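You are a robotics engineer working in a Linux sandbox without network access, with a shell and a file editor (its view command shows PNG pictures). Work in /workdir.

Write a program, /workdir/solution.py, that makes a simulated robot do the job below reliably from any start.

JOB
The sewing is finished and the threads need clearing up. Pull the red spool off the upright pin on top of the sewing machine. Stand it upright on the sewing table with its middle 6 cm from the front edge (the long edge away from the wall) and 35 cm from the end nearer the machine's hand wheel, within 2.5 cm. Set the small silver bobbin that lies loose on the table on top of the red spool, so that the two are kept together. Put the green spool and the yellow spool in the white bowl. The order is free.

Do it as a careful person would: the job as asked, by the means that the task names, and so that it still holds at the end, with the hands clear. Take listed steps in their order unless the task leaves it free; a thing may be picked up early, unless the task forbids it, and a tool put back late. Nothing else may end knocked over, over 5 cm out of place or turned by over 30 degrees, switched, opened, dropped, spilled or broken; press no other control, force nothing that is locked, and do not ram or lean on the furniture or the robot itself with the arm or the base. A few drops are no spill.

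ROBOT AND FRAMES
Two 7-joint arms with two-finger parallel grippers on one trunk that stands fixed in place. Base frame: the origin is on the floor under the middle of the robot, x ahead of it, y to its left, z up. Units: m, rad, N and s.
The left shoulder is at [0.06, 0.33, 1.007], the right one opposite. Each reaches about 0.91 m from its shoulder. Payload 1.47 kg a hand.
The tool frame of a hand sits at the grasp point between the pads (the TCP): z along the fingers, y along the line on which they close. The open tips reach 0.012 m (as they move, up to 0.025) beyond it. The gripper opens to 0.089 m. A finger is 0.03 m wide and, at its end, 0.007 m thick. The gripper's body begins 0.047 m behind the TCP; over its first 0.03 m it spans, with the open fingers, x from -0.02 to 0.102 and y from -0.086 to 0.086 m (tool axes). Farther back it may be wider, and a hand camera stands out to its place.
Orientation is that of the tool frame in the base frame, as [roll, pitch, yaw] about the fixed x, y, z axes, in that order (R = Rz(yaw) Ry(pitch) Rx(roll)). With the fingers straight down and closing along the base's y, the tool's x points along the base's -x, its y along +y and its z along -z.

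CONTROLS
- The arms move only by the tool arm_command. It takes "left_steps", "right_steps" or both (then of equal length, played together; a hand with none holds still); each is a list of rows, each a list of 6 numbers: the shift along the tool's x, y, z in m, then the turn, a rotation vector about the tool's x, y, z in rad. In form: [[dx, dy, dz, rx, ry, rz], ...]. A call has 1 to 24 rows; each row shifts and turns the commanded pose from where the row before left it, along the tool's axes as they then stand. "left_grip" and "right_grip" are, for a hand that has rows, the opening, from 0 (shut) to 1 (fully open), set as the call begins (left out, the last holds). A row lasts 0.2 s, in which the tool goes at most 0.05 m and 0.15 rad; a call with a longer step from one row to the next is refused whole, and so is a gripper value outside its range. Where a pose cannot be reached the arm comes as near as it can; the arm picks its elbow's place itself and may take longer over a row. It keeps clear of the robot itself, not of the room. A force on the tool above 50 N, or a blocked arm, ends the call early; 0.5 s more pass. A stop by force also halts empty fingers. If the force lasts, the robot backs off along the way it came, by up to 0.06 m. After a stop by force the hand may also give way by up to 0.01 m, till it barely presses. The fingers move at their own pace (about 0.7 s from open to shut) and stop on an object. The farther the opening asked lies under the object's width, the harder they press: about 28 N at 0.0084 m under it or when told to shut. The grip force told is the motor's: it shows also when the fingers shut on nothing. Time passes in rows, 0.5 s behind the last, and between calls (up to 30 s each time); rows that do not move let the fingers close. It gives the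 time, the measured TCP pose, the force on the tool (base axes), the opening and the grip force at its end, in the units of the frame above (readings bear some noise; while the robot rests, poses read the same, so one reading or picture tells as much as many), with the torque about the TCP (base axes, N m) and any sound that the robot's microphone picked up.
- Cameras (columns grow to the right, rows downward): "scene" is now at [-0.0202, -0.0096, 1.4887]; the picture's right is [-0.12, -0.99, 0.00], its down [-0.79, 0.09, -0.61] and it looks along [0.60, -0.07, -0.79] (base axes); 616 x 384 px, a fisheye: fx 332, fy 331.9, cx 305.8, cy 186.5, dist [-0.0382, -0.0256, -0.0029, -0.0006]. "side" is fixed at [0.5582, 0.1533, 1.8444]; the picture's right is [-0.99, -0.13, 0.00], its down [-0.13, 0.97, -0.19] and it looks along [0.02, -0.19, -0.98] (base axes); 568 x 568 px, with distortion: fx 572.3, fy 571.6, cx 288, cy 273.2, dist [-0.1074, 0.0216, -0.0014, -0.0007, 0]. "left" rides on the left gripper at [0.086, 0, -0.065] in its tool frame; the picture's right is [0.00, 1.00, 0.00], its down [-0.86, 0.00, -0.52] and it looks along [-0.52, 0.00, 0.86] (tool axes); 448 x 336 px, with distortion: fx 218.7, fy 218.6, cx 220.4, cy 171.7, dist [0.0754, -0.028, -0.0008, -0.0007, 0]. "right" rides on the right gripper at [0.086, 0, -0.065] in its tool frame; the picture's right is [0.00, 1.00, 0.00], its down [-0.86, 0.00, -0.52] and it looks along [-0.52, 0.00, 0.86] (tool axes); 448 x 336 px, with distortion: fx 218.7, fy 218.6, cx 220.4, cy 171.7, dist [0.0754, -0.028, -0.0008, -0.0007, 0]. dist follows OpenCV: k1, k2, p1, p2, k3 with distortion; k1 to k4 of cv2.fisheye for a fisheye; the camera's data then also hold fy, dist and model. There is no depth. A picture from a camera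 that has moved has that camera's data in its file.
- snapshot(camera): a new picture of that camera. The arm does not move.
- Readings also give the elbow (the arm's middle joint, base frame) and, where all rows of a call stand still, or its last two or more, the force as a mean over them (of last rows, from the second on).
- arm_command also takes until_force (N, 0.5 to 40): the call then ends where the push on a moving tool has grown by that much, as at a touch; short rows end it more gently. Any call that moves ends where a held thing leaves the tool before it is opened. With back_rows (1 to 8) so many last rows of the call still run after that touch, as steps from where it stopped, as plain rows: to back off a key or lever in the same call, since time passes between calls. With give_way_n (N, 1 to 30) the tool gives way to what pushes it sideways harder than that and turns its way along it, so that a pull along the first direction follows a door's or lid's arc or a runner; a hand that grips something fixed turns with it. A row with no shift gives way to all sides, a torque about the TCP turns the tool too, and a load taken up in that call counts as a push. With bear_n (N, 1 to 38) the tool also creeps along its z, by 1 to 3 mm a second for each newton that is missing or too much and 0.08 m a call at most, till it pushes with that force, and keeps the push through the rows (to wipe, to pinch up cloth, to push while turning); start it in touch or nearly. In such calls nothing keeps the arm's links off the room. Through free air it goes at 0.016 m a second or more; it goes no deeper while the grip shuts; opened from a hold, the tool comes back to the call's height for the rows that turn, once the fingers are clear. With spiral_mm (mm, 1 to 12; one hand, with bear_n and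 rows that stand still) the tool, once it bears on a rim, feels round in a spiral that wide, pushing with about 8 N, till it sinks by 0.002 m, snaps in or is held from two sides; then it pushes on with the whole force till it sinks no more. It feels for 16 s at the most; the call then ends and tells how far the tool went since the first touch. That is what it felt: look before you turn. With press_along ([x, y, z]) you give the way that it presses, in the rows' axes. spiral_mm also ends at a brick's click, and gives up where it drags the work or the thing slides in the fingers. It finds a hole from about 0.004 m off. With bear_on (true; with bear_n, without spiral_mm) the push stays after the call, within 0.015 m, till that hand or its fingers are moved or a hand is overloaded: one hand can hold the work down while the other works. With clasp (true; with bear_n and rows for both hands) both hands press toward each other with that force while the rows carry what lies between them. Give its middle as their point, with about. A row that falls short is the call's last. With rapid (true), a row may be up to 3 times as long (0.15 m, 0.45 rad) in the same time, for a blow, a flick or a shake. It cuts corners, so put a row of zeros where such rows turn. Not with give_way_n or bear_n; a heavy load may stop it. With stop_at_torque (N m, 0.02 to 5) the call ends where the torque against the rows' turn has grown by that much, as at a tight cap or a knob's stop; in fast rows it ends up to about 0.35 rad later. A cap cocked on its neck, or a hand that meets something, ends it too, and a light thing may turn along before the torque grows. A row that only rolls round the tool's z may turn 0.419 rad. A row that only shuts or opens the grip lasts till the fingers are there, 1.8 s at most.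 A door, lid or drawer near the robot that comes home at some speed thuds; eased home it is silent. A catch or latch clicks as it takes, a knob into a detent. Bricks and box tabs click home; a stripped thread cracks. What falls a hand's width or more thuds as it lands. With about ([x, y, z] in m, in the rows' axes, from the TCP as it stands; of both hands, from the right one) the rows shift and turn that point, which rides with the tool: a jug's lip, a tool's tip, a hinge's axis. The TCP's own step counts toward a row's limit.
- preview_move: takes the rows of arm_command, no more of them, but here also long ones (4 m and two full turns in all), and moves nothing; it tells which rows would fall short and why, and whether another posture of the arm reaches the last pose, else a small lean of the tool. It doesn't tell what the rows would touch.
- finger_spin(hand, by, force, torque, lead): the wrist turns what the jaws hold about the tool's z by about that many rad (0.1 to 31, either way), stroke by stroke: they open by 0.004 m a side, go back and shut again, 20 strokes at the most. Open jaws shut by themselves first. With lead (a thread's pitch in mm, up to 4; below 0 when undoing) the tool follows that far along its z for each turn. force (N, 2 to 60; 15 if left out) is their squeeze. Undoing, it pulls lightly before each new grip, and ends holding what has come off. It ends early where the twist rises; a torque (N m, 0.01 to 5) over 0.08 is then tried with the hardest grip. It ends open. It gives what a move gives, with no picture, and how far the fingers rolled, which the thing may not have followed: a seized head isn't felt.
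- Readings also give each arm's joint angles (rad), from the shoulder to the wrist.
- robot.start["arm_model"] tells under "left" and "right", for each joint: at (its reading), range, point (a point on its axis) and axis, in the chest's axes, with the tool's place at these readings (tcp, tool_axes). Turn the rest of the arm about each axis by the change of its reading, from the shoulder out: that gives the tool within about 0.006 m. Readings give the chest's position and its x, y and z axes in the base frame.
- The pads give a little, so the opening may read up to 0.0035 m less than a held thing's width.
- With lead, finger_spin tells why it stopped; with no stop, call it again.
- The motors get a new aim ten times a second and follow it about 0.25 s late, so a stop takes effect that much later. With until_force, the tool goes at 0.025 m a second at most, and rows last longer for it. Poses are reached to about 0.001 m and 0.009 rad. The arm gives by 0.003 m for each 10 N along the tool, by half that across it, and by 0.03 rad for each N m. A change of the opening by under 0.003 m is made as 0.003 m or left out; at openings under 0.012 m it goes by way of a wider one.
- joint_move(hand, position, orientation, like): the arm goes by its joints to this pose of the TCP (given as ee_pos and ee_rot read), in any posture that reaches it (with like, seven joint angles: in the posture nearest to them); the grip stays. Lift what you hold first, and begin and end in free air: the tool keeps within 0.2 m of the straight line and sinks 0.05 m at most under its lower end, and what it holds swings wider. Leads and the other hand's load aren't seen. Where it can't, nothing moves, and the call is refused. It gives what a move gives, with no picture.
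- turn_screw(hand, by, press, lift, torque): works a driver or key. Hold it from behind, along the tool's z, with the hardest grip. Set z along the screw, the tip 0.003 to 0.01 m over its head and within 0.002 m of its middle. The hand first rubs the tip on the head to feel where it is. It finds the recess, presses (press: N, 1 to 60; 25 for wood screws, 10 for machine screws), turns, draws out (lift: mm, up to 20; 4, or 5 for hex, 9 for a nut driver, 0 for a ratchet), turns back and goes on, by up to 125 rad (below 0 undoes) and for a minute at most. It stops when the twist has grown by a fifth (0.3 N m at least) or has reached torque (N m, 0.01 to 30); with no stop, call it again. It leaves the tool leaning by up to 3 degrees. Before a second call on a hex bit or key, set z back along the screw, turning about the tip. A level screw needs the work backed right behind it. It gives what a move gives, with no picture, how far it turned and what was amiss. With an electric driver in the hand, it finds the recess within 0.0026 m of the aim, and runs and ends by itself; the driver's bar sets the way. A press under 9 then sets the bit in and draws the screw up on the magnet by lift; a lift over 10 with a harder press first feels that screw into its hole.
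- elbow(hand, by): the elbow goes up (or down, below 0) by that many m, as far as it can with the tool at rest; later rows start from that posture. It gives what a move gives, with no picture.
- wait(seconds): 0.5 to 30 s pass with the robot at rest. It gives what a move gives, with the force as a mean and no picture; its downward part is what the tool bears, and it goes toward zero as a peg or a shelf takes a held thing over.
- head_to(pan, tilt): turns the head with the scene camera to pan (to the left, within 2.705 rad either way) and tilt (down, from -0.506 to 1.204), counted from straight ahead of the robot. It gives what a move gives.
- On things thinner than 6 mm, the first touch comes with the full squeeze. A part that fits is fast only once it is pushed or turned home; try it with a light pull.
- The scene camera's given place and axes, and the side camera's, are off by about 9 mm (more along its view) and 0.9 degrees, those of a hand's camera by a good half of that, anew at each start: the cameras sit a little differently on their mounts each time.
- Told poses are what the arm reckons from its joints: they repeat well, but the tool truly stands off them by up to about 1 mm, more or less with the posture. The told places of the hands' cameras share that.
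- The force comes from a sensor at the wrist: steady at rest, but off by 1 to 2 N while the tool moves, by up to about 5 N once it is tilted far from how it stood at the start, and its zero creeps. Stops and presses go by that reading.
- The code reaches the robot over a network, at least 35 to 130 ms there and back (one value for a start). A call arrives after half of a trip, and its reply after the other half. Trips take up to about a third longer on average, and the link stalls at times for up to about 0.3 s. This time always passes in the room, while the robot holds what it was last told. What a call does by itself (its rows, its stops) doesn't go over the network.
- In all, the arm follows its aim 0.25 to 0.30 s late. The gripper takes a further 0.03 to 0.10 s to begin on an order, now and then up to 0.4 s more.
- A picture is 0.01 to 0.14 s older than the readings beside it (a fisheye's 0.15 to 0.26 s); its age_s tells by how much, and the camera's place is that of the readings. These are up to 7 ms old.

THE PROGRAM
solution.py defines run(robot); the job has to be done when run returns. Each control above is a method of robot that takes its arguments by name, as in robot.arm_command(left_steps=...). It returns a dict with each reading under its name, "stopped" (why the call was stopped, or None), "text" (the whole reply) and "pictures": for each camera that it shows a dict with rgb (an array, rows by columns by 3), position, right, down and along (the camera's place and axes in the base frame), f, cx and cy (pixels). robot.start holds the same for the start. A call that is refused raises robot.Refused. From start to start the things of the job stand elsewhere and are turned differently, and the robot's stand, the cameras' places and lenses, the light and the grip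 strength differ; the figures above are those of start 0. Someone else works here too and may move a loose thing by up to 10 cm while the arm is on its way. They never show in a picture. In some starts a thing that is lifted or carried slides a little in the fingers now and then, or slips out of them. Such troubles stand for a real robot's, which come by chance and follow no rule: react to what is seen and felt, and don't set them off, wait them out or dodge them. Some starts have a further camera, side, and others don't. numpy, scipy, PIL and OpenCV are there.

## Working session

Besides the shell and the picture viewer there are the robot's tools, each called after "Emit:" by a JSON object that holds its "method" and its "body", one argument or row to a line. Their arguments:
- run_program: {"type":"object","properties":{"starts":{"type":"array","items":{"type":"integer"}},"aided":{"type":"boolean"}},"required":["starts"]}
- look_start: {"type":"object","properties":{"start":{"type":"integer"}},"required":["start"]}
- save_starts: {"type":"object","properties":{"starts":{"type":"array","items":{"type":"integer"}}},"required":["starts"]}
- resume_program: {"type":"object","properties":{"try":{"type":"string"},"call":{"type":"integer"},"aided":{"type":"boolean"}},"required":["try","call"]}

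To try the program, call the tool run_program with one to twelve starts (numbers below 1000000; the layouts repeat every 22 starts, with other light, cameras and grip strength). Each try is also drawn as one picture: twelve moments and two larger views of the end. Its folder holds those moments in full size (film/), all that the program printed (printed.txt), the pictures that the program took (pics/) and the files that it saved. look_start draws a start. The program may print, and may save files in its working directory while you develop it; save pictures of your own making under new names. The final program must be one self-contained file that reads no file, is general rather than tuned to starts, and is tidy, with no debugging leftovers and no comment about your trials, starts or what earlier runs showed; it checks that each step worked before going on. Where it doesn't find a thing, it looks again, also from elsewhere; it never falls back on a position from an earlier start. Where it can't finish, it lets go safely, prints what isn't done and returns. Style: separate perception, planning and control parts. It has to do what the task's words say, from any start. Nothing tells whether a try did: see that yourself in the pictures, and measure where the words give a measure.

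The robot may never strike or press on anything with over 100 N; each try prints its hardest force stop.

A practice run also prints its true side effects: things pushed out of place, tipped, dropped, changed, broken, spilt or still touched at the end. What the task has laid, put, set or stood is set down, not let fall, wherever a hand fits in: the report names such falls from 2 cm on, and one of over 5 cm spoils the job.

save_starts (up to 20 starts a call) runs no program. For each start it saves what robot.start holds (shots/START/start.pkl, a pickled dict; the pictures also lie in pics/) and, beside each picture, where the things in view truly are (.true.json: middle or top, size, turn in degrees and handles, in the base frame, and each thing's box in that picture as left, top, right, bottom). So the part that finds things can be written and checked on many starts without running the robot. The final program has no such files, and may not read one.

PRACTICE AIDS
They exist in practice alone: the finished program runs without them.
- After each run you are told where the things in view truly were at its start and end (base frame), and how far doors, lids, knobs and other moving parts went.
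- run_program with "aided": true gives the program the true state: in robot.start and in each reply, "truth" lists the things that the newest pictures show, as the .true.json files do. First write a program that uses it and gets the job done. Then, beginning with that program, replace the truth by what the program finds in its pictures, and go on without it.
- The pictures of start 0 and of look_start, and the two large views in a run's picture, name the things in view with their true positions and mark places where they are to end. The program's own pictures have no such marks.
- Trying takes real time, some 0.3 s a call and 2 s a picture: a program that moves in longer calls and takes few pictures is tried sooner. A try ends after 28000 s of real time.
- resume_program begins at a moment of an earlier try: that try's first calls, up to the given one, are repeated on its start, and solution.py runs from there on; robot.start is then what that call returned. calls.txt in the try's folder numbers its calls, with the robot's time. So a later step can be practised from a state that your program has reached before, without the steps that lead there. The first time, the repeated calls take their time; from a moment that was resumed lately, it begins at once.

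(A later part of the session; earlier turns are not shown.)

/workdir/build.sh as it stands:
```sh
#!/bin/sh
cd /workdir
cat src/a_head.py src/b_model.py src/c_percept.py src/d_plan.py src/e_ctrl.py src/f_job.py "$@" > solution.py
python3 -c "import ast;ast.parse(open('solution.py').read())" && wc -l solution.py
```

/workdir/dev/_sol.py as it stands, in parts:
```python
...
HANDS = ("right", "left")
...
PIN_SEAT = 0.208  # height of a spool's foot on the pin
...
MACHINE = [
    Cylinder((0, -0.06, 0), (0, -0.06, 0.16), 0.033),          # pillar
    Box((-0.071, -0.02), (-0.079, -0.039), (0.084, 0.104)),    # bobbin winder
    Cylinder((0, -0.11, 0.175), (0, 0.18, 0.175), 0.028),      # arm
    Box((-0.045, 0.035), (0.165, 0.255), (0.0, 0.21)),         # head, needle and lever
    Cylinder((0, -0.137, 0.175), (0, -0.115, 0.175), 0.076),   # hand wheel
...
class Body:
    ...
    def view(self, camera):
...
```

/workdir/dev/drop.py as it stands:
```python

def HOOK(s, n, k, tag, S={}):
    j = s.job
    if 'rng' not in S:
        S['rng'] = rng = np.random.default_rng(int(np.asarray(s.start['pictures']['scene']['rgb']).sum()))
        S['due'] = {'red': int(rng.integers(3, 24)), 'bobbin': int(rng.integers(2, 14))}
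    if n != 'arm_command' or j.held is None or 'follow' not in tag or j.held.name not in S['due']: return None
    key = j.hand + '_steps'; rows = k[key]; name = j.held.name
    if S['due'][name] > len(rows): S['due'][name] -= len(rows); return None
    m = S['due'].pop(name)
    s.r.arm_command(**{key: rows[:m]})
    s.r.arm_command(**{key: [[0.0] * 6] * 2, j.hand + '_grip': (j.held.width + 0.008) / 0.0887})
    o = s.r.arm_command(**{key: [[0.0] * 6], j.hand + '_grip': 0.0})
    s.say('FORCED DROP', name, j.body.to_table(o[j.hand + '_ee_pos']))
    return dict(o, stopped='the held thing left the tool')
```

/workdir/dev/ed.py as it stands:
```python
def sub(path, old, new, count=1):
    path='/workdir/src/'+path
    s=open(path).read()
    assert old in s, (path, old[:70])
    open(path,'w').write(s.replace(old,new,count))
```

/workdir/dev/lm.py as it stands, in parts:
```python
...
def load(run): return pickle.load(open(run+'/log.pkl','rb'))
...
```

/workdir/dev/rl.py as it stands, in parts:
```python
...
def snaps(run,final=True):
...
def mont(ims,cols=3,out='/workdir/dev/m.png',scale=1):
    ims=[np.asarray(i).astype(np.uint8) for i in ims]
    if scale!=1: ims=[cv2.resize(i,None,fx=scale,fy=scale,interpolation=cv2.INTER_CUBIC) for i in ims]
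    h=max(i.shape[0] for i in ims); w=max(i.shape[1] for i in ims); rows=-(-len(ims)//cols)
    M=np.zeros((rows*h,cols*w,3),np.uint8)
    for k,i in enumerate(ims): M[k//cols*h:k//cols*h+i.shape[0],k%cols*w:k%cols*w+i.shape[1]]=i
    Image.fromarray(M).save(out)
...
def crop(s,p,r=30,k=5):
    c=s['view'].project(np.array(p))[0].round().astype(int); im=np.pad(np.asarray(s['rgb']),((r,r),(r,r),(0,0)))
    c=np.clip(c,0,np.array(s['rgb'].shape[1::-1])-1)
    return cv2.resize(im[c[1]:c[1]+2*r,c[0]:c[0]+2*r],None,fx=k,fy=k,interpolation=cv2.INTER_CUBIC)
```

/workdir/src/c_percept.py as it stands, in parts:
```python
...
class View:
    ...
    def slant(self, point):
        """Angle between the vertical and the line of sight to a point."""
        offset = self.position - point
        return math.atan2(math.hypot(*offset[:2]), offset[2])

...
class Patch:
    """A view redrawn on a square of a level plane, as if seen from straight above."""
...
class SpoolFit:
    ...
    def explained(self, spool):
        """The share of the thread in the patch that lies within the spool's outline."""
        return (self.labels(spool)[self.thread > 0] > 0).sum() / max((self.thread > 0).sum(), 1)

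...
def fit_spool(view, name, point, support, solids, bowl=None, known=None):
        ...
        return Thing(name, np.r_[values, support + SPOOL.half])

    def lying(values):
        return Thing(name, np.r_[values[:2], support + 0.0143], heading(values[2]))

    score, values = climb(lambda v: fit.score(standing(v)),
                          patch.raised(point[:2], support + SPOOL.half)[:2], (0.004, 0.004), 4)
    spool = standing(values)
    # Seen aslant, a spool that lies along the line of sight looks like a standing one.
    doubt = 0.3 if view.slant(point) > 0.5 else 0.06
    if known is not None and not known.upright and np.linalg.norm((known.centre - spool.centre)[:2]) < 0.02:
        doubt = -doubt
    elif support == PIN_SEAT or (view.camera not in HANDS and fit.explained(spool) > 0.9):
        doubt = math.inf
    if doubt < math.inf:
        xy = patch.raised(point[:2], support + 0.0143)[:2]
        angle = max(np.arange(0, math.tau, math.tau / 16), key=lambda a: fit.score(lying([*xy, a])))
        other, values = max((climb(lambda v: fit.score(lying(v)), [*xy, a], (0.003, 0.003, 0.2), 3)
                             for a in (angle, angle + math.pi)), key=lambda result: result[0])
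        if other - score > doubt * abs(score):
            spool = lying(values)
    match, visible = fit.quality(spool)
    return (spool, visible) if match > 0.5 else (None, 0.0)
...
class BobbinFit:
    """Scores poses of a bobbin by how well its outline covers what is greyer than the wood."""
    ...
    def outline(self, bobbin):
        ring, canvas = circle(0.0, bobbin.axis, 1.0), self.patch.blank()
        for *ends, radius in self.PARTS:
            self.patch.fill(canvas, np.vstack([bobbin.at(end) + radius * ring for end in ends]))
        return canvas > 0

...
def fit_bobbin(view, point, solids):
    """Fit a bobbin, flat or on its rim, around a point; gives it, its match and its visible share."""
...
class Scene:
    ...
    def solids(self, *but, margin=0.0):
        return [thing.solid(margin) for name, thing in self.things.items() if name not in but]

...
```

```bash
cd /workdir/dev && cat > e.py <<'E'
from ed import sub
f='c_percept.py'
sub(f,'''    # Seen aslant, a spool that lies along the line of sight looks like a standing one.
    doubt = 0.3 if view.slant(point) > 0.5 else 0.06
    if known is not None and not known.upright and np.linalg.norm((known.centre - spool.centre)[:2]) < 0.02:
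        doubt = -doubt
    elif support == PIN_SEAT or (view.camera not in HANDS and fit.explained(spool) > 0.9):
        doubt = math.inf
''','''    # Seen aslant, a spool that lies along the line of sight looks much like a standing one.
    doubt = 0.03 if view.camera in HANDS else 0.3
    if known is not None and not known.upright and np.linalg.norm((known.centre - spool.centre)[:2]) < 0.02:
        doubt = -doubt
    elif support == PIN_SEAT or (view.camera not in HANDS and fit.explained(spool) > 0.9):
        doubt = math.inf
''')
E
python3 e.py; cd .. && ./build.sh dev/wrap.py dev/drop.py; cat dev/an.py
```

```text
1892 solution.py
import sys,re,glob
for d in sorted(glob.glob('/workdir/runs/'+sys.argv[1]+'*')):
    print('==',d[14:])
    for l in open(d+'/trace.txt'):
        big=any(max(abs(int(a)),abs(int(b)))>int(sys.argv[2] if len(sys.argv)>2 else 4) for a,b in re.findall(r'\((-?\d+),(-?\d+)\)',l)) and 'find_table' not in l
        dn=re.search(r'DOWN (\S+)',l)
        forgot='FORGOT' in l and 'place/look' not in l
        if big or forgot or re.search('STOP|force|preview|NOGRIP|FORCED|RECOV|None|left',l) or (dn and abs(float(dn[1]))>0.003): print(l.rstrip().replace('array','').replace('np.float64','')[:200])
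```

Emit:
{"method": "run_program", "body": {
  "starts": [1010,1011,1013,1014,1016,1017],
  "aided": true
}}

```text
start 1010: the program ran to its end; ended at 381 s after 344 calls; force stops 0; side effects: none; picture: runs/012_start1010/film.png
truly, at the start (base frame, m): thread spool middle [0.765, 0.06, 0.991], turned 0.0 degrees; sewing table middle [0.765, 0.17, 0.378], turned -90.0 degrees; bobbin middle [0.79, -0.237, 0.766], turned 4.0 degrees; thread spool middle [0.668, -0.103, 0.783], turned -88.0 degrees; batter bowl middle [0.591, 0.261, 0.794], turned -46.0 degrees; thread spool middle [0.705, -0.263, 0.783], turned -16.0 degrees
truly, at the end (base frame, m): thread spool middle [0.578, 0.038, 0.783], turned 155.0 degrees; sewing table middle [0.765, 0.17, 0.378], turned -90.0 degrees; bobbin middle [0.778, -0.214, 0.771], turned 89.0 degrees; thread spool middle [0.601, 0.278, 0.802], turned -72.0 degrees; batter bowl middle [0.591, 0.263, 0.794], turned -47.0 degrees; thread spool middle [0.586, 0.247, 0.802], turned 16.0 degrees; cloth patch middle [0.668, 0.528, 0.761], its own corners [[0.587, 0.609, 0.761], [0.588, 0.451, 0.761], [0.745, 0.449, 0.763], [0.744, 0.607, 0.761]], 100% lying open; needle bar middle [0.765, 0.27, 0.826], slid to 0.0 (shut 0.0, open 0.021)
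truly, parts that move: top do key slides from 0 (shut) to 7 (open) mm: -0 at the start, -0 to -0 on the way, -0 at the end; high si key slides from 0 (shut) to 7 (open) mm: -0 at the start, -0 to -0 on the way, -0 at the end; sewing machine wheel turns from 0 (shut) to 360 (open) degrees: 0 at the start, 0 to 0 on the way, 0 at the end; upper right sewing drawer slides from 0 (shut) to 281 (open) mm: 0 at the start, 0 to 0 on the way, 0 at the end; bottom right notions cabinet drawer slides from 0 (shut) to 125 (open) mm: 0 at the start, 0 to 0 on the way, 0 at the end; third right notions cabinet drawer slides from 0 (shut) to 125 (open) mm: 0 at the start, 0 to 0 on the way, 0 at the end; bottom third notions cabinet drawer slides from 0 (shut) to 125 (open) mm: 0 at the start, 0 to 0 on the way, 0 at the end; lower right sewing drawer slides from 0 (shut) to 281 (open) mm: 0 at the start, 0 to 0 on the way, 0 at the end
Starting over: the load slipped out of the right hand.
Starting over: the left hand fell short of its pose.
Starting over: the load slipped out of the right hand.
Not done: the bobbin on the red spool.

start 1011: the program ran to its end; ended at 411 s after 352 calls; force stops 0; side effects: spool tipped; spool was dropped, not set down; thread spool was let fall 12 cm into its place; picture: runs/012_start1011/film.png
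truly, at the start (base frame, m): thread spool middle [0.765, 0.01, 0.991], turned 0.0 degrees; sewing table middle [0.765, 0.12, 0.378], turned -90.0 degrees; bobbin middle [0.739, -0.255, 0.766], turned -119.0 degrees; thread spool middle [0.637, -0.092, 0.783], turned -15.0 degrees; batter bowl middle [0.596, 0.12, 0.794], turned -110.0 degrees; thread spool middle [0.689, -0.278, 0.783], turned -111.0 degrees; top do key middle [0.684, 0.665, 0.915], slid to -0.0 (shut 0.0, open 0.007); high si key middle [0.684, 0.69, 0.915], slid to -0.0 (shut 0.0, open 0.007); high la key middle [0.684, 0.715, 0.915], slid to -0.0 (shut 0.0, open 0.007); high sol key middle [0.684, 0.74, 0.915], slid to -0.0 (shut 0.0, open 0.007); high fa key middle [0.684, 0.765, 0.915], slid to -0.0 (shut 0.0, open 0.007); high mi key middle [0.684, 0.79, 0.915], slid to -0.0 (shut 0.0, open 0.007); high la sharp key middle [0.74, 0.702, 0.92], slid to -0.0 (shut 0.0, open 0.007); high re key middle [0.684, 0.815, 0.915], slid to -0.0 (shut 0.0, open 0.007); high sol sharp key middle [0.74, 0.727, 0.92], slid to -0.0 (shut 0.0, open 0.007); high fa sharp key middle [0.74, 0.752, 0.92], slid to -0.0 (shut 0.0, open 0.007)
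truly, at the end (base frame, m): thread spool middle [0.583, 0.038, 0.774], turned -2.0 degrees; sewing table middle [0.765, 0.12, 0.378], turned -90.0 degrees; bobbin middle [0.739, -0.255, 0.766], turned -119.0 degrees; thread spool middle [0.61, 0.131, 0.804], turned -9.0 degrees; batter bowl middle [0.596, 0.12, 0.794], turned -110.0 degrees; thread spool middle [0.584, 0.109, 0.802], turned -86.0 degrees; cloth patch middle [0.668, 0.478, 0.761], its own corners [[0.587, 0.559, 0.761], [0.588, 0.401, 0.761], [0.745, 0.399, 0.763], [0.744, 0.557, 0.761]], 100% lying open
truly, parts that move: top do key slides from 0 (shut) to 7 (open) mm: -0 at the start, -0 to -0 on the way, -0 at the end; high si key slides from 0 (shut) to 7 (open) mm: -0 at the start, -0 to -0 on the way, -0 at the end; high la key slides from 0 (shut) to 7 (open) mm: -0 at the start, -0 to -0 on the way, -0 at the end; high sol key slides from 0 (shut) to 7 (open) mm: -0 at the start, -0 to -0 on the way, -0 at the end; high fa key slides from 0 (shut) to 7 (open) mm: -0 at the start, -0 to -0 on the way, -0 at the end; high mi key slides from 0 (shut) to 7 (open) mm: -0 at the start, -0 to -0 on the way, -0 at the end; high la sharp key slides from 0 (shut) to 7 (open) mm: -0 at the start, -0 to -0 on the way, -0 at the end; high re key slides from 0 (shut) to 7 (open) mm: -0 at the start, -0 to -0 on the way, -0 at the end
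Starting over: the load slipped out of the right hand.
Not done: the red spool upright on its spot; the bobbin on the red spool.

start 1013: the program ran to its end; ended at 363 s after 263 calls; force stops 0; side effects: none; picture: runs/012_start1013/film.png
truly, at the start (base frame, m): thread spool middle [0.765, 0.01, 0.991], turned 0.0 degrees; sewing table middle [0.765, 0.12, 0.378], turned -90.0 degrees; bobbin middle [0.576, -0.149, 0.766], turned -169.0 degrees; thread spool middle [0.646, -0.176, 0.783], turned -118.0 degrees; batter bowl middle [0.584, 0.24, 0.794], turned 96.0 degrees; thread spool middle [0.769, -0.303, 0.783], turned -22.0 degrees
truly, at the end (base frame, m): thread spool middle [0.594, -0.014, 0.783], turned -19.0 degrees; sewing table middle [0.765, 0.12, 0.378], turned -90.0 degrees; bobbin middle [0.594, -0.014, 0.813], turned -158.0 degrees; thread spool middle [0.603, 0.237, 0.802], turned -114.0 degrees; batter bowl middle [0.584, 0.24, 0.794], turned 95.0 degrees; thread spool middle [0.566, 0.239, 0.802], turned -22.0 degrees; top do key middle [0.684, 0.665, 0.915], slid to -0.0 (shut 0.0, open 0.007); cloth patch middle [0.668, 0.478, 0.761], its own corners [[0.587, 0.559, 0.761], [0.588, 0.401, 0.761], [0.745, 0.399, 0.763], [0.744, 0.557, 0.761]], 100% lying open; high si key middle [0.684, 0.69, 0.915], slid to -0.0 (shut 0.0, open 0.007); high la key middle [0.684, 0.715, 0.915], slid to -0.0 (shut 0.0, open 0.007); high sol key middle [0.684, 0.74, 0.915], slid to -0.0 (shut 0.0, open 0.007)
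truly, parts that move: top do key slides from 0 (shut) to 7 (open) mm: -0 at the start, -0 to -0 on the way, -0 at the end; high si key slides from 0 (shut) to 7 (open) mm: -0 at the start, -0 to -0 on the way, -0 at the end; high la key slides from 0 (shut) to 7 (open) mm: -0 at the start, -0 to -0 on the way, -0 at the end; high sol key slides from 0 (shut) to 7 (open) mm: -0 at the start, -0 to -0 on the way, -0 at the end; sewing machine wheel turns from 0 (shut) to 360 (open) degrees: 0 at the start, 0 to 0 on the way, 0 at the end; upper right sewing drawer slides from 0 (shut) to 281 (open) mm: 0 at the start, 0 to 0 on the way, 0 at the end; bottom right notions cabinet drawer slides from 0 (shut) to 125 (open) mm: 0 at the start, 0 to 0 on the way, 0 at the end; third right notions cabinet drawer slides from 0 (shut) to 125 (open) mm: 0 at the start, 0 to 0 on the way, 0 at the end
Starting over: the load slipped out of the right hand.
Starting over: the fingers met something on their way to the red spool.
Done.

start 1014: the program ran to its end; ended at 304 s after 244 calls; force stops 0; side effects: spool tipped; spool was dropped, not set down; thread spool was let fall 13 cm into its place; picture: runs/012_start1014/film.png
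truly, at the start (base frame, m): thread spool middle [0.765, 0.06, 0.991], turned 0.0 degrees; sewing table middle [0.765, 0.17, 0.378], turned -90.0 degrees; bobbin middle [0.734, -0.127, 0.766], turned 134.0 degrees; thread spool middle [0.693, -0.178, 0.783], turned 99.0 degrees; batter bowl middle [0.591, 0.173, 0.794], turned -159.0 degrees; thread spool middle [0.57, -0.28, 0.783], turned 12.0 degrees
truly, at the end (base frame, m): thread spool middle [0.623, 0.128, 0.774], turned 156.0 degrees; sewing table middle [0.765, 0.17, 0.378], turned -90.0 degrees; bobbin middle [0.734, -0.127, 0.766], turned 134.0 degrees; thread spool middle [0.578, 0.161, 0.802], turned 130.0 degrees; batter bowl middle [0.591, 0.173, 0.794], turned -159.0 degrees; thread spool middle [0.603, 0.185, 0.802], turned 40.0 degrees; cloth patch middle [0.668, 0.528, 0.761], its own corners [[0.587, 0.609, 0.761], [0.588, 0.451, 0.761], [0.745, 0.449, 0.763], [0.744, 0.607, 0.761]], 100% lying open; needle bar middle [0.765, 0.27, 0.826], slid to 0.0 (shut 0.0, open 0.021)
truly, parts that move: top do key slides from 0 (shut) to 7 (open) mm: -0 at the start, -0 to -0 on the way, -0 at the end; high si key slides from 0 (shut) to 7 (open) mm: -0 at the start, -0 to -0 on the way, -0 at the end; sewing machine wheel turns from 0 (shut) to 360 (open) degrees: 0 at the start, 0 to 0 on the way, 0 at the end; upper right sewing drawer slides from 0 (shut) to 281 (open) mm: 0 at the start, 0 to 0 on the way, 0 at the end; bottom right notions cabinet drawer slides from 0 (shut) to 125 (open) mm: 0 at the start, 0 to 0 on the way, 0 at the end; third right notions cabinet drawer slides from 0 (shut) to 125 (open) mm: 0 at the start, 0 to 0 on the way, 0 at the end; bottom third notions cabinet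 drawer slides from 0 (shut) to 125 (open) mm: 0 at the start, 0 to 0 on the way, 0 at the end; lower right sewing drawer slides from 0 (shut) to 281 (open) mm: 0 at the start, 0 to 0 on the way, 0 at the end
Starting over: the load slipped out of the right hand.
Not done: the red spool upright on its spot; the bobbin on the red spool.

start 1016: the program ran to its end; ended at 255 s after 196 calls; force stops 0; side effects: none; picture: runs/012_start1016/film.png
truly, at the start (base frame, m): thread spool middle [0.765, 0.06, 0.991], turned 0.0 degrees; sewing table middle [0.765, 0.17, 0.378], turned -90.0 degrees; bobbin middle [0.645, -0.168, 0.766], turned -167.0 degrees; thread spool middle [0.583, -0.219, 0.783], turned -166.0 degrees; batter bowl middle [0.612, 0.233, 0.794], turned -178.0 degrees; thread spool middle [0.672, -0.108, 0.783], turned 130.0 degrees
truly, at the end (base frame, m): thread spool middle [0.596, 0.043, 0.783], turned 32.0 degrees; sewing table middle [0.765, 0.17, 0.378], turned -90.0 degrees; bobbin middle [0.596, 0.042, 0.813], turned -148.0 degrees; thread spool middle [0.624, 0.245, 0.803], turned -143.0 degrees; batter bowl middle [0.612, 0.233, 0.794], turned -178.0 degrees; thread spool middle [0.6, 0.22, 0.802], turned -175.0 degrees; cloth patch middle [0.668, 0.528, 0.761], its own corners [[0.587, 0.609, 0.761], [0.588, 0.451, 0.761], [0.745, 0.449, 0.763], [0.744, 0.607, 0.761]], 100% lying open; top do key middle [0.684, 0.715, 0.915], slid to -0.0 (shut 0.0, open 0.007); high si key middle [0.684, 0.74, 0.915], slid to -0.0 (shut 0.0, open 0.007)
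truly, parts that move: top do key slides from 0 (shut) to 7 (open) mm: -0 at the start, -0 to -0 on the way, -0 at the end; high si key slides from 0 (shut) to 7 (open) mm: -0 at the start, -0 to -0 on the way, -0 at the end; sewing machine wheel turns from 0 (shut) to 360 (open) degrees: 0 at the start, 0 to 0 on the way, 0 at the end; upper right sewing drawer slides from 0 (shut) to 281 (open) mm: 0 at the start, 0 to 0 on the way, 0 at the end; bottom right notions cabinet drawer slides from 0 (shut) to 125 (open) mm: 0 at the start, 0 to 0 on the way, 0 at the end; third right notions cabinet drawer slides from 0 (shut) to 125 (open) mm: 0 at the start, 0 to 0 on the way, 0 at the end; bottom third notions cabinet drawer slides from 0 (shut) to 125 (open) mm: 0 at the start, 0 to 0 on the way, 0 at the end; lower right sewing drawer slides from 0 (shut) to 281 (open) mm: 0 at the start, 0 to 0 on the way, 0 at the end
Starting over: the load slipped out of the right hand.
Done.

start 1017: the program ran to its end; ended at 304 s after 399 calls; force stops 0; side effects: none; picture: runs/012_start1017/film.png
truly, at the start (base frame, m): thread spool middle [0.765, 0.11, 0.991], turned 0.0 degrees; sewing table middle [0.765, 0.22, 0.378], turned -90.0 degrees; bobbin middle [0.746, -0.232, 0.766], turned -44.0 degrees; thread spool middle [0.723, -0.058, 0.783], turned -45.0 degrees; batter bowl middle [0.597, 0.253, 0.794], turned 41.0 degrees; thread spool middle [0.546, 0.011, 0.783], turned -15.0 degrees
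truly, at the end (base frame, m): thread spool middle [0.578, 0.091, 0.783], turned -53.0 degrees; sewing table middle [0.765, 0.22, 0.378], turned -90.0 degrees; bobbin middle [0.746, -0.232, 0.766], turned -44.0 degrees; thread spool middle [0.579, 0.255, 0.802], turned -55.0 degrees; batter bowl middle [0.597, 0.253, 0.794], turned 41.0 degrees; thread spool middle [0.615, 0.249, 0.802], turned 10.0 degrees; sewing machine wheel middle [0.765, -0.025, 0.923], turned to 0.0 degrees (shut 0.0, open 360.0); needle bar middle [0.765, 0.32, 0.826], slid to 0.0 (shut 0.0, open 0.021); presser foot lever middle [0.782, 0.328, 0.822], slid to 0.0 (shut 0.0, open 0.02); upper right sewing drawer middle [0.685, -0.15, 0.659], slid to 0.0 (shut 0.0, open 0.281); lower right sewing drawer middle [0.685, -0.15, 0.529], slid to 0.0 (shut 0.0, open 0.281)
truly, parts that move: presser foot lever slides from 0 (shut) to 20 (open) mm: 0 at the start, 0 to 0 on the way, 0 at the end; sewing machine wheel turns from 0 (shut) to 360 (open) degrees: 0 at the start, 0 to 0 on the way, 0 at the end; upper right sewing drawer slides from 0 (shut) to 281 (open) mm: 0 at the start, 0 to 0 on the way, 0 at the end; bottom right notions cabinet drawer slides from 0 (shut) to 125 (open) mm: 0 at the start, 0 to 0 on the way, 0 at the end; third right notions cabinet drawer slides from 0 (shut) to 125 (open) mm: 0 at the start, 0 to 0 on the way, 0 at the end; bottom third notions cabinet drawer slides from 0 (shut) to 125 (open) mm: 0 at the start, 0 to 0 on the way, 0 at the end; lower right sewing drawer slides from 0 (shut) to 281 (open) mm: 0 at the start, 0 to 0 on the way, 0 at the end; needle bar slides from 0 (shut) to 21 (open) mm: 0 at the start, 0 to 0 on the way, 0 at the end
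hat far.
While recovering: the left arm cannot reach that far.
Starting over: the left arm cannot reach that far.
While recovering: the left arm cannot reach that far.
While recovering: the left arm cannot reach that far.
While recovering: the left arm cannot reach that far.
While recovering: the left arm cannot reach that far.
Starting over: the left arm cannot reach that far.
While recovering: the left arm cannot reach that far.
While recovering: the left arm cannot reach that far.
While recovering: the left arm cannot reach that far.
While recovering: the left arm cannot reach that far.
Starting over: the left arm cannot reach that far.
While recovering: the left arm cannot reach that far.
While recovering: the left arm cannot reach that far.
While recovering: the left arm cannot reach that far.
While recovering: the left arm cannot reach that far.
Starting over: the left arm cannot reach that far.
While recovering: the left arm cannot reach that far.
While recovering: the left arm cannot reach that far.
While recovering: the left arm cannot reach that far.
While recovering: the left arm cannot reach that far.
Starting over: the left arm cannot reach that far.
While recovering: the left arm cannot reach that far.
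While recovering: the left arm cannot reach that far.
While recovering: the left arm cannot reach that far.
While recovering: the left arm cannot reach that far.
Starting over: the left arm cannot reach that far.
While recovering: the left arm cannot reach that far.
While recovering: the left arm cannot reach that far.
While recovering: the left arm cannot reach that far.
While recovering: the left arm cannot reach that far.
Starting over: the left arm cannot reach that far.
While recovering: the left arm cannot reach that far.
While recovering: the left arm cannot reach that far.
While recovering: the left arm cannot reach that far.
While recovering: the left arm cannot reach that far.
Starting over: the left arm cannot reach that far.
While recovering: the left arm cannot reach that far.
While recovering: the left arm cannot reach that far.
While recovering: the left arm cannot reach that far.
While recovering: the left arm cannot reach that far.
Stopping: the left arm cannot reach that far.
While recovering: the left arm cannot reach that far.
While recovering: the left arm cannot reach that far.
While recovering: the left arm cannot reach that far.
While recovering: the left arm cannot reach that far.
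Not done: the bobbin on the red spool.
```

```bash
cd /workdir && awk '$1>150' runs/012_start1017/trace.txt | cut -c1-220 | sed 's/array//g;s/np.float64//g' | head -40; head -5 runs/012_start1017/printed.txt; python3 - <<'E'
import pickle,numpy as np
np.set_printoptions(precision=3,suppress=True,linewidth=200)
L=pickle.load(open('runs/012_start1017/log.pkl','rb'))
k=[i for i,l in enumerate(L) if l[0]=='preview_move' and 'short' in l[3]['text']]
for i in range(k[0]-8,k[0]+4):
    n,tag,a,o=L[i]; print(n,tag,o.get('left_ee_pos'),o.get('left_joint angles'),o['text'][:400] if n=='preview_move' else '')
E
```

```text
 152.3 left place/look bow(-2,-1) green:FORGOT yel(1,-1) cpu 0.2
 152.3 PLACE [-0.186  0.146  0.068] [-8. 42.] 3.06 held [-0.013  0.     0.019] cpu 1.1
 156.6 left place/check_on/look bow(0,0) cpu 0.1
 164.2 DOWN 0.0001
 167.2 left place/release/check_on/look bow(1,-1) gre[-0.188  0.145  0.042](2,-1) yel(3,-2) cpu 0.3
 177.8 scene overview bow(1,-1) gre(2,-1) yel(3,-2) red(0,-1) cpu 0.2
 183.5 GRASP red ('right', ([-0.009, -0.006,  0.249]), ([32., 72.]), (1.97)) cpu 0.5
 185.0   route [([-0.12 , -0.28 ,  0.259]), ([-0.05 , -0.032,  0.285])] cpu 0.0
 191.2 right pick/check_on/look red(0,1) cpu 0.1
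 196.5 right pick/check_on/look red(0,1) cpu 0.1
 199.9 PLACE [-0.189 -0.027  0.04 ] [39. 72.] 0.0 held [-0.013 -0.     0.016] cpu 0.1
 199.9   route [([-0.052, -0.035,  0.294]), ([-0.12 ,  0.   ,  0.073]), ([-0.22 , -0.052,  0.073])] cpu 0.2
 201.9 FORCED DROP red [-0.097 -0.012  0.147]
 207.0    STOP place/go/follow the held thing left the tool
 211.1 right recover/look bow(1,-1) red:FORGOT cpu 0.2
 211.1   route [([-0.12 , -0.14 ,  0.247]), ([-0.106, -0.531,  0.259])] cpu 0.1
 216.5 scene recover/overview bow(1,-1) gre(2,-1) yel(3,-2) red[-0.147 -0.048  0.014][ 0.1   -0.995  0.   ](1,-1) cpu 0.2
 216.5 RECOVERED
 223.5 GRASP red ('left', ([-0.147, -0.048,  0.03 ]), ([-67.,  16.]), (2.98)) cpu 1.9
 228.2 left pick/check_on/look red(1,-3) cpu 0.1
 233.6 left pick/check_on/look red(1,-4) cpu 0.1
 236.3 PLACE [-0.194 -0.018  0.032] [-10.  92.] 1.77 held [-0.006 -0.     0.014] cpu 0.0
 236.3   route [([-0.2  ,  0.   ,  0.047]), ([-0.234, -0.011,  0.065])] cpu 0.0
 241.9 left place/look bow(1,-1) red:FORGOT cpu 0.2
 241.9 PLACE [-0.194 -0.018  0.032] [-10.  92.] 1.77 held [-0.006 -0.     0.014] cpu 0.0
 249.5 DOWN -0.0011
 252.4 left place/release/check_on/look red[-0.18  -0.02   0.025](-7,0) cpu 0.1
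 252.4    preview overview/park/follow left hand would fall short: row 13 (row 13: joint 6 at its end (1 is at the shoulder); short by 0.017 m and 0.052 rad; another posture of the arm reac
 252.4    preview recover/overview/park/follow left hand would fall short: row 13 (row 13: joint 6 at its end (1 is at the shoulder); short by 0.017 m and 0.052 rad; another posture of the arm reac
 252.4    preview recover/overview/park/follow left hand would fall short: row 13 (row 13: joint 6 at its end (1 is at the shoulder); short by 0.017 m and 0.052 rad; another posture of the arm reac
 252.4    preview recover/overview/park/follow left hand would fall short: row 13 (row 13: joint 6 at its end (1 is at the shoulder); short by 0.017 m and 0.052 rad; another posture of the arm reac
 252.4    preview recover/overview/park/follow left hand would fall short: row 13 (row 13: joint 6 at its end (1 is at the shoulder); short by 0.017 m and 0.052 rad; another posture of the arm reac
 252.4 RECOVERED
 252.4    preview choose_grasp/use/park/follow left hand would fall short: row 13 (row 13: joint 6 at its end (1 is at the shoulder); short by 0.017 m and 0.052 rad; another posture of the arm reac
 252.4    preview recover/overview/park/follow left hand would fall short: row 13 (row 13: joint 6 at its end (1 is at the shoulder); short by 0.017 m and 0.052 rad; another posture of the arm reac
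 252.4    preview recover/overview/park/follow left hand would fall short: row 13 (row 13: joint 6 at its end (1 is at the shoulder); short by 0.017 m and 0.052 rad; another posture of the arm reac
 252.4    preview recover/overview/park/follow left hand would fall short: row 13 (row 13: joint 6 at its end (1 is at the shoulder); short by 0.017 m and 0.052 rad; another posture of the arm reac
 252.4    preview recover/overview/park/follow left hand would fall short: row 13 (row 13: joint 6 at its end (1 is at the shoulder); short by 0.017 m and 0.052 rad; another posture of the arm reac
 252.4 RECOVERED
 252.4    preview choose_grasp/use/park/follow left hand would fall short: row 13 (row 13: joint 6 at its end (1 is at the shoulder); short by 0.017 m and 0.052 rad; another posture of the arm reac
Starting over: the load slipped out of the right hand.
Starting over: the left arm cannot reach that far.
While recovering: the left arm cannot reach that far.
While recovering: the left arm cannot reach that far.
While recovering: the left arm cannot reach that far.
preview_move place None None every row is in reach
arm_command place [0.57, 0.0934, 0.8183] [-0.45, 1.955, 1.175, 2.122, -0.562, -1.62, -1.464] 
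preview_move place None None every row is in reach
arm_command place [0.5708, 0.0934, 0.7916] [-0.414, 1.937, 1.098, 2.051, -0.574, -1.627, -1.36] 
arm_command place/release [0.5708, 0.0934, 0.7916] [-0.414, 1.937, 1.098, 2.051, -0.574, -1.627, -1.36] 
preview_move place/release None None every row is in reach
arm_command place/release [0.5705, 0.093, 0.8414] [-0.438, 1.871, 1.192, 2.164, -0.485, -1.651, -1.447] 
snapshot place/release/check_on/look None None 
preview_move overview/park/follow None None left hand would fall short: row 13 (row 13: joint 6 at its end (1 is at the shoulder); short by 0.017 m and 0.052 rad; another posture of the arm reaches the last pose)
preview_move recover/overview/park/follow None None left hand would fall short: row 13 (row 13: joint 6 at its end (1 is at the shoulder); short by 0.017 m and 0.052 rad; another posture of the arm reaches the last pose)
preview_move recover/overview/park/follow None None left hand would fall short: row 13 (row 13: joint 6 at its end (1 is at the shoulder); short by 0.017 m and 0.052 rad; another posture of the arm reaches the last pose)
preview_move recover/overview/park/follow None None left hand would fall short: row 13 (row 13: joint 6 at its end (1 is at the shoulder); short by 0.017 m and 0.052 rad; another posture of the arm reaches the last pose)
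```

```bash
cd /workdir && for s in 1010; do awk '$1>130' runs/012_start$s/trace.txt | cut -c1-200 | sed 's/array//g;s/np.float64//g'; done
```

```text
 131.9 right pick/check_on/look gre(2,2) red(1,0) cpu 0.3
 136.8 right pick/check_on/look gre(2,2) red(1,0) cpu 0.2
 139.9 PLACE [-0.189 -0.026  0.044] [35. 64.] 0.0 held [-0.014  0.     0.018] cpu 0.1
 139.9   route [([-0.053, -0.031,  0.297]), ([-0.12 ,  0.   ,  0.077]), ([-0.221, -0.049,  0.077])] cpu 0.2
 141.8 FORCED DROP red [-0.099 -0.01   0.15 ]
 146.5    STOP place/go/follow the held thing left the tool
 150.3 right recover/look bow(-2,-1) gre(2,2) yel(0,0) red:FORGOT cpu 0.3
 150.3   route [([-0.12, -0.14,  0.25]), ([-0.106, -0.481,  0.259])] cpu 0.1
 155.1 scene recover/overview bow(-2,-1) gre(2,2) yel(0,0) red[-0.124  0.034  0.014][ 0.559 -0.829  0.   ](4,-6) cpu 0.2
 155.1 RECOVERED
 173.2 left choose_grasp/use/survey bow gre yel red[-0.122  0.034  0.014][ 0.312 -0.95   0.   ] cpu 0.3
 173.2 left choose_grasp/use/survey bow gre yel cpu 0.3
 173.2 left choose_grasp/use/survey red cpu 0.1
 173.2 left choose_grasp/use/survey bow red cpu 0.3
 179.2 GRASP red ('left', ([-0.124,  0.034,  0.036]), ([-39.,  16.]), (3.37)) cpu 3.2
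 183.3 left pick/check_on/look red[-0.121  0.029  0.014][-0.312  0.95   0.   ](2,-1) cpu 0.1
 183.3 GRASP red ('left', ([-0.124,  0.036,  0.03 ]), ([-72.,  48.]), (3.17)) cpu 1.3
 188.2 left pick/check_on/look red(1,-1) cpu 0.1
 191.7 left pick/check_on/look red(0,1) cpu 0.1
 194.3 PLACE [-0.183 -0.033  0.038] [-104.  -28.] 3.86 held [-0.006 -0.     0.016] cpu 0.0
 194.3   route [([-0.2  ,  0.   ,  0.048]), ([-0.173,  0.006,  0.071])] cpu 0.1
 201.6 left recover/look red[-0.191  0.03   0.014][0. 1. 0.](0,-4) cpu 0.3
 206.0 scene recover/overview bow(1,1) gre(2,4) yel(0,2) red(0,-4) cpu 0.2
 206.0 RECOVERED
 211.7 GRASP red ('right', ([-0.191,  0.032,  0.029]), ([90.,  8.]), (2.53)) cpu 1.6
 216.6 right pick/check_on/look red(0,-2) cpu 0.1
 220.6 right pick/check_on/look red(-1,0) cpu 0.1
 223.3 PLACE [-0.193 -0.025  0.032] [20. 84.] 1.14 held [-0.004  0.     0.014] cpu 0.0
 223.3   route [([-0.2  , -0.07 ,  0.047]), ([-0.23 , -0.038,  0.065])] cpu 0.0
 228.5 right place/look red:FORGOT cpu 0.2
 228.5 PLACE [-0.193 -0.025  0.032] [20. 84.] 1.14 held [-0.004  0.     0.014] cpu 0.0
 234.5 DOWN 0.0027
 237.3 right place/release/check_on/look bow(1,1) red[-0.188 -0.023  0.024](2,0) cpu 0.2
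 244.4 scene overview bow(1,1) gre(2,4) yel(0,2) red(2,0) cpu 0.2
 244.4 GRASP bobbin ('right', ([ 0.018, -0.299,  0.031]), ([ 7., 40.]), (0.48)) cpu 0.2
 248.1 right pick/check_on/look bob(0,0) cpu 0.1
 251.5 right pick/check_on/look bob(0,0) cpu 0.1
 253.8 PLACE [-0.193 -0.026  0.078] [35. 40.] 0.0 held [-0.012 -0.     0.022] cpu 0.0
 253.8   route [([-0.16 , -0.14 ,  0.048]), ([-0.225, -0.049,  0.102])] cpu 0.0
 253.8 FORCED DROP bobbin [-0.038 -0.249  0.048]
 257.7    STOP place/go/follow the held thing left the tool
 261.5 right recover/look bobbin:FORGOT cpu 0.3
 264.3 scene recover/overview bow(1,1) gre(2,4) yel(0,2) red(2,0) cpu 0.2
 264.3 RECOVERED
 266.9 right search/look red(2,0) cpu 0.2
 269.1 right search/look bow(1,1) yel(0,2) cpu 0.5
 272.7 right search/look bob[ 0.02  -0.274  0.011][-0.11   0.994  0.   ](-7,-1) cpu 0.7
 272.7    preview choose_grasp right hand would fall short: row 15, 16, 17, 18 (row 15: joint 2, 5 at its end (1 is at the shoulder); short by 0.022 m and 0.14 rad; another posture 
 272.7 GRASP bobbin ('right', ([ 0.019, -0.276,  0.038]), ([-118.,  -24.]), (10.96)) cpu 2.6
 285.2 right pick/check_on/look bob[ 0.012 -0.276  0.011][ 0.965 -0.262  0.   ](1,1) cpu 0.2
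 285.2 GRASP bobbin ('right', ([ 0.002, -0.274,  0.027]), ([-15.,  64.]), (0.38)) cpu 1.7
 288.2   route [([-0.041, -0.262,  0.138]), ([-0.041, -0.262,  0.068])] cpu 0.1
 294.5 right pick/check_on/look bobbin:FORGOT cpu 0.8
 297.5 right search/look red(2,0) cpu 0.3
 299.8 right search/look bow(1,1) yel(0,2) red(2,0) cpu 0.6
 303.4 right search/look  cpu 0.6
 305.8 right search/look  cpu 0.6
 305.8   route [([-0.12 , -0.14 ,  0.248]), ([-0.075, -0.035,  0.277])] cpu 0.0
 310.9 right search/look bow(1,1) gre(2,4) yel(0,2) cpu 0.8
 324.1 left search/look bow(-1,0) gre(2,4) yel(0,2) red(1,0) cpu 0.5
 327.0 left search/look gre[-0.164  0.218  0.042](1,-1) yel(0,2) cpu 0.6
 329.4 left search/look  cpu 0.5
 337.9 right inspect/search/look red(1,0) cpu 0.3
 340.2 right inspect/search/look bow(-1,0) yel(0,2) cpu 0.5
 343.1 right inspect/search/look  cpu 0.7
 345.7 right inspect/search/look  cpu 0.6
 345.7   route [([-0.12 , -0.21 ,  0.247]), ([-0.075, -0.035,  0.277])] cpu 0.1
 350.1 right inspect/search/look bow(-1,0) gre(1,-1) yel(0,2) cpu 0.8
 365.2 left inspect/search/look bow(-1,0) gre(1,-1) yel(0,2) red(2,0) cpu 0.6
 368.8 left inspect/search/look gre(1,0) yel(0,2) cpu 0.5
 371.9 left inspect/search/look  cpu 0.7
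 378.6 scene inspect/overview bow(-1,0) gre(1,0) yel(0,2) red(2,0) cpu 0.2
 380.7 END table [0.765 0.061 0.761 0.003]
```

```bash
cd /workdir && for s in 1011 1014; do echo == $s; awk '$1>125' runs/012_start$s/trace.txt | cut -c1-190 | sed 's/array//g;s/np.float64//g' | grep -v "search/look\|use/survey" ; done; python3 - <<'E'
import pickle,numpy as np
np.set_printoptions(precision=3,suppress=True,linewidth=200)
L=pickle.load(open('runs/012_start1010/log.pkl','rb'))
for n,tag,a,o in L:
    if 191<o.get('time',0)<202 and n!='snapshot': print(n,tag,o['time'],o.get('left_ee_pos'),o.get('left_ee_rot'),o.get('left_joint angles'),o['left_gripper_width'],o['left_contact_force'],o['stopped'],len(a.get('left_steps',[])))
E
```

```text
== 1011
 125.8 scene overview bow(-2,1) yel(-2,1) red(-5,0) cpu 0.2
 125.8 GRASP red ('right', ([-0.007, -0.003,  0.251]), ([26., 64.]), (1.69)) cpu 0.5
 131.5 right pick/check_on/look red(-2,1) cpu 0.1
 136.4 right pick/check_on/look red(-2,2) cpu 0.1
 140.0 PLACE [-0.188 -0.025  0.045] [31. 64.] 0.0 held [-0.015  0.     0.018] cpu 0.1
 140.0   route [([-0.055, -0.026,  0.296]), ([-0.12 ,  0.   ,  0.078]), ([-0.222, -0.046,  0.078])] cpu 0.2
 141.6 FORCED DROP red [-0.097 -0.01   0.151]
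 146.1    STOP place/go/follow the held thing left the tool
 149.9 right recover/look red:FORGOT cpu 0.3
 149.9   route [([-0.12 , -0.14 ,  0.251]), ([-0.106, -0.429,  0.261])] cpu 0.1
 156.2 scene recover/overview bow(-2,1) yel(-2,1) red[-0.185  0.033  0.014][0.192 0.981 0.   ](0,-4) cpu 0.2
 156.2 RECOVERED
 156.2 GRASP red ('right', ([-0.185,  0.033,  0.03 ]), ([79., 16.]), (3.73)) cpu 0.9
 162.4 right pick/check_on/look yel(-2,2) red[-0.185  0.028  0.014][0. 1. 0.](0,1) cpu 0.2
 166.6 right pick/check_on/look yel(-2,1) cpu 0.2
 174.4 GRASP red ('right', ([-0.184,  0.021,  0.029]), ([87.,  8.]), (3.74)) cpu 0.9
 179.8 right pick/check_on/look yel(-2,1) cpu 0.2
 185.9 GRASP red ('right', ([-0.184,  0.02 ,  0.029]), ([70.,  8.]), (4.42)) cpu 1.0
 191.7 right pick/check_on/look yel(-2,2) cpu 0.3
 198.1 GRASP red ('right', ([-0.184,  0.021,  0.029]), ([87.,  8.]), (7.76)) cpu 1.1
 203.8 right pick/check_on/look yel(-2,2) cpu 0.2
 209.9 GRASP red ('right', ([-0.184,  0.031,  0.03 ]), ([87., 16.]), (8.07)) cpu 1.2
 215.5 right pick/check_on/look yel(-2,2) red(-1,-2) cpu 0.2
 218.8 right pick/check_on/look yel(-2,1) cpu 0.2
 262.2 GRASP red ('left', ([-0.184,  0.03 ,  0.03 ]), ([87., 16.]), (8.29)) cpu 3.2
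 263.4   route [([-0.185, -0.004,  0.109]), ([-0.185, -0.004,  0.079])] cpu 0.2
 267.6 left pick/check_on/look yel(-2,0) red(-1,-2) cpu 0.2
 272.8 left pick/check_on/look gre(0,1) yel(-2,0) cpu 0.2
 275.1   route [([-0.185, -0.004,  0.109]), ([-0.108,  0.411,  0.259])] cpu 0.1
 297.7 GRASP red ('left', ([-0.183,  0.031,  0.03 ]), ([87., 16.]), (8.38)) cpu 1.1
 298.5   route [([-0.185, -0.004,  0.109]), ([-0.185, -0.004,  0.079])] cpu 0.2
 302.9 left pick/check_on/look yel(-2,0) red(-1,-2) cpu 0.2
 307.6 left pick/check_on/look gre(0,1) yel(-2,1) cpu 0.2
 309.8   route [([-0.185, -0.004,  0.108]), ([-0.108,  0.411,  0.259])] cpu 0.1
 333.3 GRASP red ('left', ([-0.183,  0.021,  0.029]), ([70.,  8.]), (8.11)) cpu 1.1
 334.3   route [([-0.2  ,  0.07 ,  0.138]), ([-0.185,  0.015,  0.088])] cpu 0.1
 339.2 left pick/check_on/look yel(-2,1) cpu 0.3
 339.2   route [([-0.186,  0.015,  0.118]), ([-0.108,  0.411,  0.259])] cpu 0.1
 361.6 GRASP red ('left', ([-0.183,  0.02 ,  0.029]), ([70.,  8.]), (8.05)) cpu 1.1
 363.2   route [([-0.2  ,  0.07 ,  0.138]), ([-0.186,  0.015,  0.088])] cpu 0.1
 367.5 left pick/check_on/look yel(-2,1) cpu 0.3
 367.5   route [([-0.186,  0.014,  0.118]), ([-0.108,  0.411,  0.259])] cpu 0.1
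 399.5 scene inspect/overview bow(-1,0) yel(-2,0) red(-1,0) cpu 0.2
 410.5 END table [ 0.767  0.009  0.761 -0.002]
== 1014
 129.7 right pick/check_on/look gre[-0.155 -0.25   0.024](1,-1) bob(1,-1) cpu 0.1
 129.7 GRASP green ('right', ([-0.159, -0.251,  0.048]), ([14., 32.]), (0.0)) cpu 21.0
 152.7 right pick/check_on/look gre(1,-1) bob(2,-1) cpu 0.1
 156.2 right pick/check_on/look gre(2,-1) bob(2,-1) cpu 0.1
 158.3 PLACE [-0.19   0.097  0.067] [43. 32.] 2.33 held [-0.011  0.     0.022] cpu 0.8
 158.3   route [([-0.2  , -0.14 ,  0.065]), ([-0.219,  0.07 ,  0.144])] cpu 0.1
 164.1 right place/look bow(0,0) green:FORGOT yel(1,0) cpu 0.2
 164.1 PLACE [-0.188  0.098  0.067] [43. 32.] 2.5 held [-0.011  0.     0.022] cpu 0.8
 166.7 right place/check_on/look bow(0,0) yel(2,0) cpu 0.2
 174.3 DOWN -0.0005
 176.9 right place/release/check_on/look gre[-0.186  0.1    0.042](1,0) yel(1,0) cpu 0.2
 181.5 scene overview bow(0,0) gre(1,0) red(0,-3) cpu 0.2
 181.5 GRASP red ('right', ([-0.007, -0.004,  0.251]), ([29., 64.]), (1.7)) cpu 0.5
 187.6 right pick/check_on/look red(1,-1) cpu 0.1
 192.3 right pick/check_on/look red(1,0) cpu 0.1
 195.1 PLACE [-0.189 -0.026  0.043] [35. 64.] 0.0 held [-0.012  0.     0.019] cpu 0.1
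 195.1   route [([-0.053, -0.031,  0.296]), ([-0.12 ,  0.   ,  0.076]), ([-0.222, -0.049,  0.076])] cpu 0.1
 196.7 FORCED DROP red [-0.092 -0.013  0.167]
 200.9    STOP place/go/follow the held thing left the tool
 204.7 right recover/look bow(0,0) red:FORGOT cpu 0.2
 204.7   route [([-0.12 , -0.21 ,  0.268]), ([-0.106, -0.482,  0.261])] cpu 0.0
 209.1 scene recover/overview bow(0,0) gre(1,0) cpu 0.2
 209.1 RECOVERED
 221.1 GRASP red None cpu 0.5
 221.1 GRASP red None cpu 0.5
 229.3   route [([-0.12 , -0.14 ,  0.137]), ([-0.187,  0.031,  0.147])] cpu 0.0
 302.2 scene inspect/overview bow(2,0) gre(2,0) yel(3,0) red:FORGOT cpu 0.2
 304.4 END table [0.764 0.062 0.759 0.004]
arm_command pick 191.7 [0.642, 0.0959, 0.7906] [-3.138, -0.836, -1.253] [-0.628, 0.981, 0.977, 1.967, 0.194, 0.202, -1.491] 0.0461 [0.6, -0.4, 0.4] None 13
arm_command pick 193.3 [0.6419, 0.0962, 0.7908] [3.141, -0.845, -1.25] [-0.637, 0.988, 0.983, 1.967, 0.195, 0.201, -1.496] 0.0276 [0.3, -0.2, 0.7] None 1
arm_command pick 194.3 [0.6413, 0.0956, 0.8088] [-3.138, -0.836, -1.253] [-0.644, 0.937, 0.997, 1.979, 0.202, 0.223, -1.466] 0.0267 [0.6, -0.3, -0.1] None 2
arm_command place/go/follow 197.4 [0.5673, 0.0607, 0.8143] [3.14, 0.094, -1.642] [0.164, 0.597, 0.417, 1.717, -0.389, 0.949, -0.88] 0.0 [1.2, 0.1, 6.1] None 11
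arm_command recover 199.0 [0.567, 0.0599, 0.814] [-3.142, 0.098, -1.644] [0.168, 0.599, 0.417, 1.716, -0.394, 0.951, -0.876] 0.04 [0.6, -0.2, -0.2] None 1
arm_command recover/withdraw 201.6 [0.5651, 0.0611, 0.8592] [-3.142, 0.098, -1.644] [0.152, 0.524, 0.442, 1.695, -0.353, 1.04, -0.908] 0.04 [0.6, 0.2, -0.3] None 5
```

```bash
cd /workdir/dev && cat > t1.py <<'E'
from rl import *
ims=[]
for s in snaps('012_start1010'):
    if s['t']>260 and s['view'].camera!='scene':
        b=[t for t in s['truth'] if t[0]=='bobbin']
        if not b: continue
        p=b[0][1]; v=s['view']
        hid=MACHINE+s['scene'].solids('bobbin',margin=0.002)
        r=fit_bobbin(v,p,hid); pa=Patch(v,p,0.036,0.0005,hid); f=BobbinFit(pa,p[:2])
        print(s['t'],p,b[0][2],r[0].centre,r[0].axis,np.round(r[1:],2),round(float(f.contrast),2),'slant %.2f'%v.slant(p))
        ims+= [cv2.resize(crop(s,p,24,6),(288,288)),cv2.resize(np.dstack([(f.grey+1)*127,(f.grey+1)*127,f.outline(r[0])*255]),(288,288))]
mont(ims,6,scale=0.75)
E
python3 t1.py
```

```text
261.5 [ 0.012 -0.275  0.01 ] 90 [ 0.01  -0.281  0.011] [0.037 0.999 0.   ] [0.32 0.82] 0.15 slant 0.24
266.9 [ 0.012 -0.275  0.01 ] 90 [ 0.02  -0.274  0.011] [0.188 0.982 0.   ] [0.22 1.  ] 0.08 slant 0.53
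269.1 [ 0.012 -0.275  0.01 ] 90 [ 0.029 -0.29   0.006] [0. 0. 1.] [0. 0.] 0.06 slant 0.83
272.7 [ 0.012 -0.275  0.01 ] 90 [ 0.019 -0.274  0.011] [-0.112  0.994  0.   ] [0.6 1. ] 0.14 slant 0.64
285.2 [ 0.012 -0.275  0.01 ] 90 [ 0.012 -0.276  0.011] [ 0.955 -0.296  0.   ] [0.55 1.  ] 0.39 slant 0.81
294.5 [ 0.012 -0.275  0.01 ] 90 [-0.009 -0.284  0.006] [0. 0. 1.] [-0.15  1.  ] 0.07 slant 0.46
297.5 [ 0.012 -0.275  0.01 ] 90 [ 0.02  -0.274  0.011] [0.221 0.975 0.   ] [0.35 1.  ] 0.11 slant 0.53
299.8 [ 0.012 -0.275  0.01 ] 90 [ 0.028 -0.29   0.006] [0. 0. 1.] [0. 0.] 0.12 slant 0.83
303.4 [ 0.012 -0.275  0.01 ] 90 [ 0.019 -0.275  0.011] [-0.073  0.997  0.   ] [0.37 1.  ] 0.11 slant 0.64
305.8 [ 0.012 -0.275  0.01 ] 90 [ 0.014 -0.278  0.011] [0. 1. 0.] [0.47 1.  ] 0.14 slant 0.26
310.9 [ 0.012 -0.275  0.01 ] 90 [ 0.013 -0.278  0.006] [0. 0. 1.] [0. 0.] 0.0 slant 0.60
324.1 [ 0.012 -0.275  0.01 ] 90 [ 0.015 -0.281  0.006] [0. 0. 1.] [0. 0.] 0.0 slant 1.03
327.0 [ 0.012 -0.275  0.01 ] 90 [ 0.015 -0.284  0.006] [0. 0. 1.] [0. 0.] 0.0 slant 1.15
329.4 [ 0.012 -0.275  0.01 ] 90 [ 0.013 -0.285  0.006] [0. 0. 1.] [0. 0.] 0.0 slant 1.20
337.9 [ 0.012 -0.275  0.01 ] 90 [ 0.02  -0.274  0.011] [0.188 0.982 0.   ] [0.39 1.  ] 0.13 slant 0.53
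340.2 [ 0.012 -0.275  0.01 ] 90 [ 0.028 -0.29   0.006] [0. 0. 1.] [0. 0.] 0.12 slant 0.83
343.1 [ 0.012 -0.275  0.01 ] 90 [ 0.019 -0.276  0.011] [ 0.071 -0.997  0.   ] [0.62 1.  ] 0.17 slant 0.63
345.7 [ 0.012 -0.275  0.01 ] 90 [ 0.012 -0.279  0.011] [0.112 0.994 0.   ] [0.45 1.  ] 0.15 slant 0.26
350.1 [ 0.012 -0.275  0.01 ] 90 [ 0.013 -0.278  0.006] [0. 0. 1.] [0. 0.] 0.0 slant 0.60
365.2 [ 0.012 -0.275  0.01 ] 90 [ 0.015 -0.281  0.006] [0. 0. 1.] [0. 0.] 0.0 slant 1.03
368.8 [ 0.012 -0.275  0.01 ] 90 [ 0.015 -0.284  0.006] [0. 0. 1.] [0. 0.] 0.0 slant 1.16
371.9 [ 0.012 -0.275  0.01 ] 90 [ 0.013 -0.286  0.006] [0. 0. 1.] [0. 0.] 0.0 slant 1.20
```

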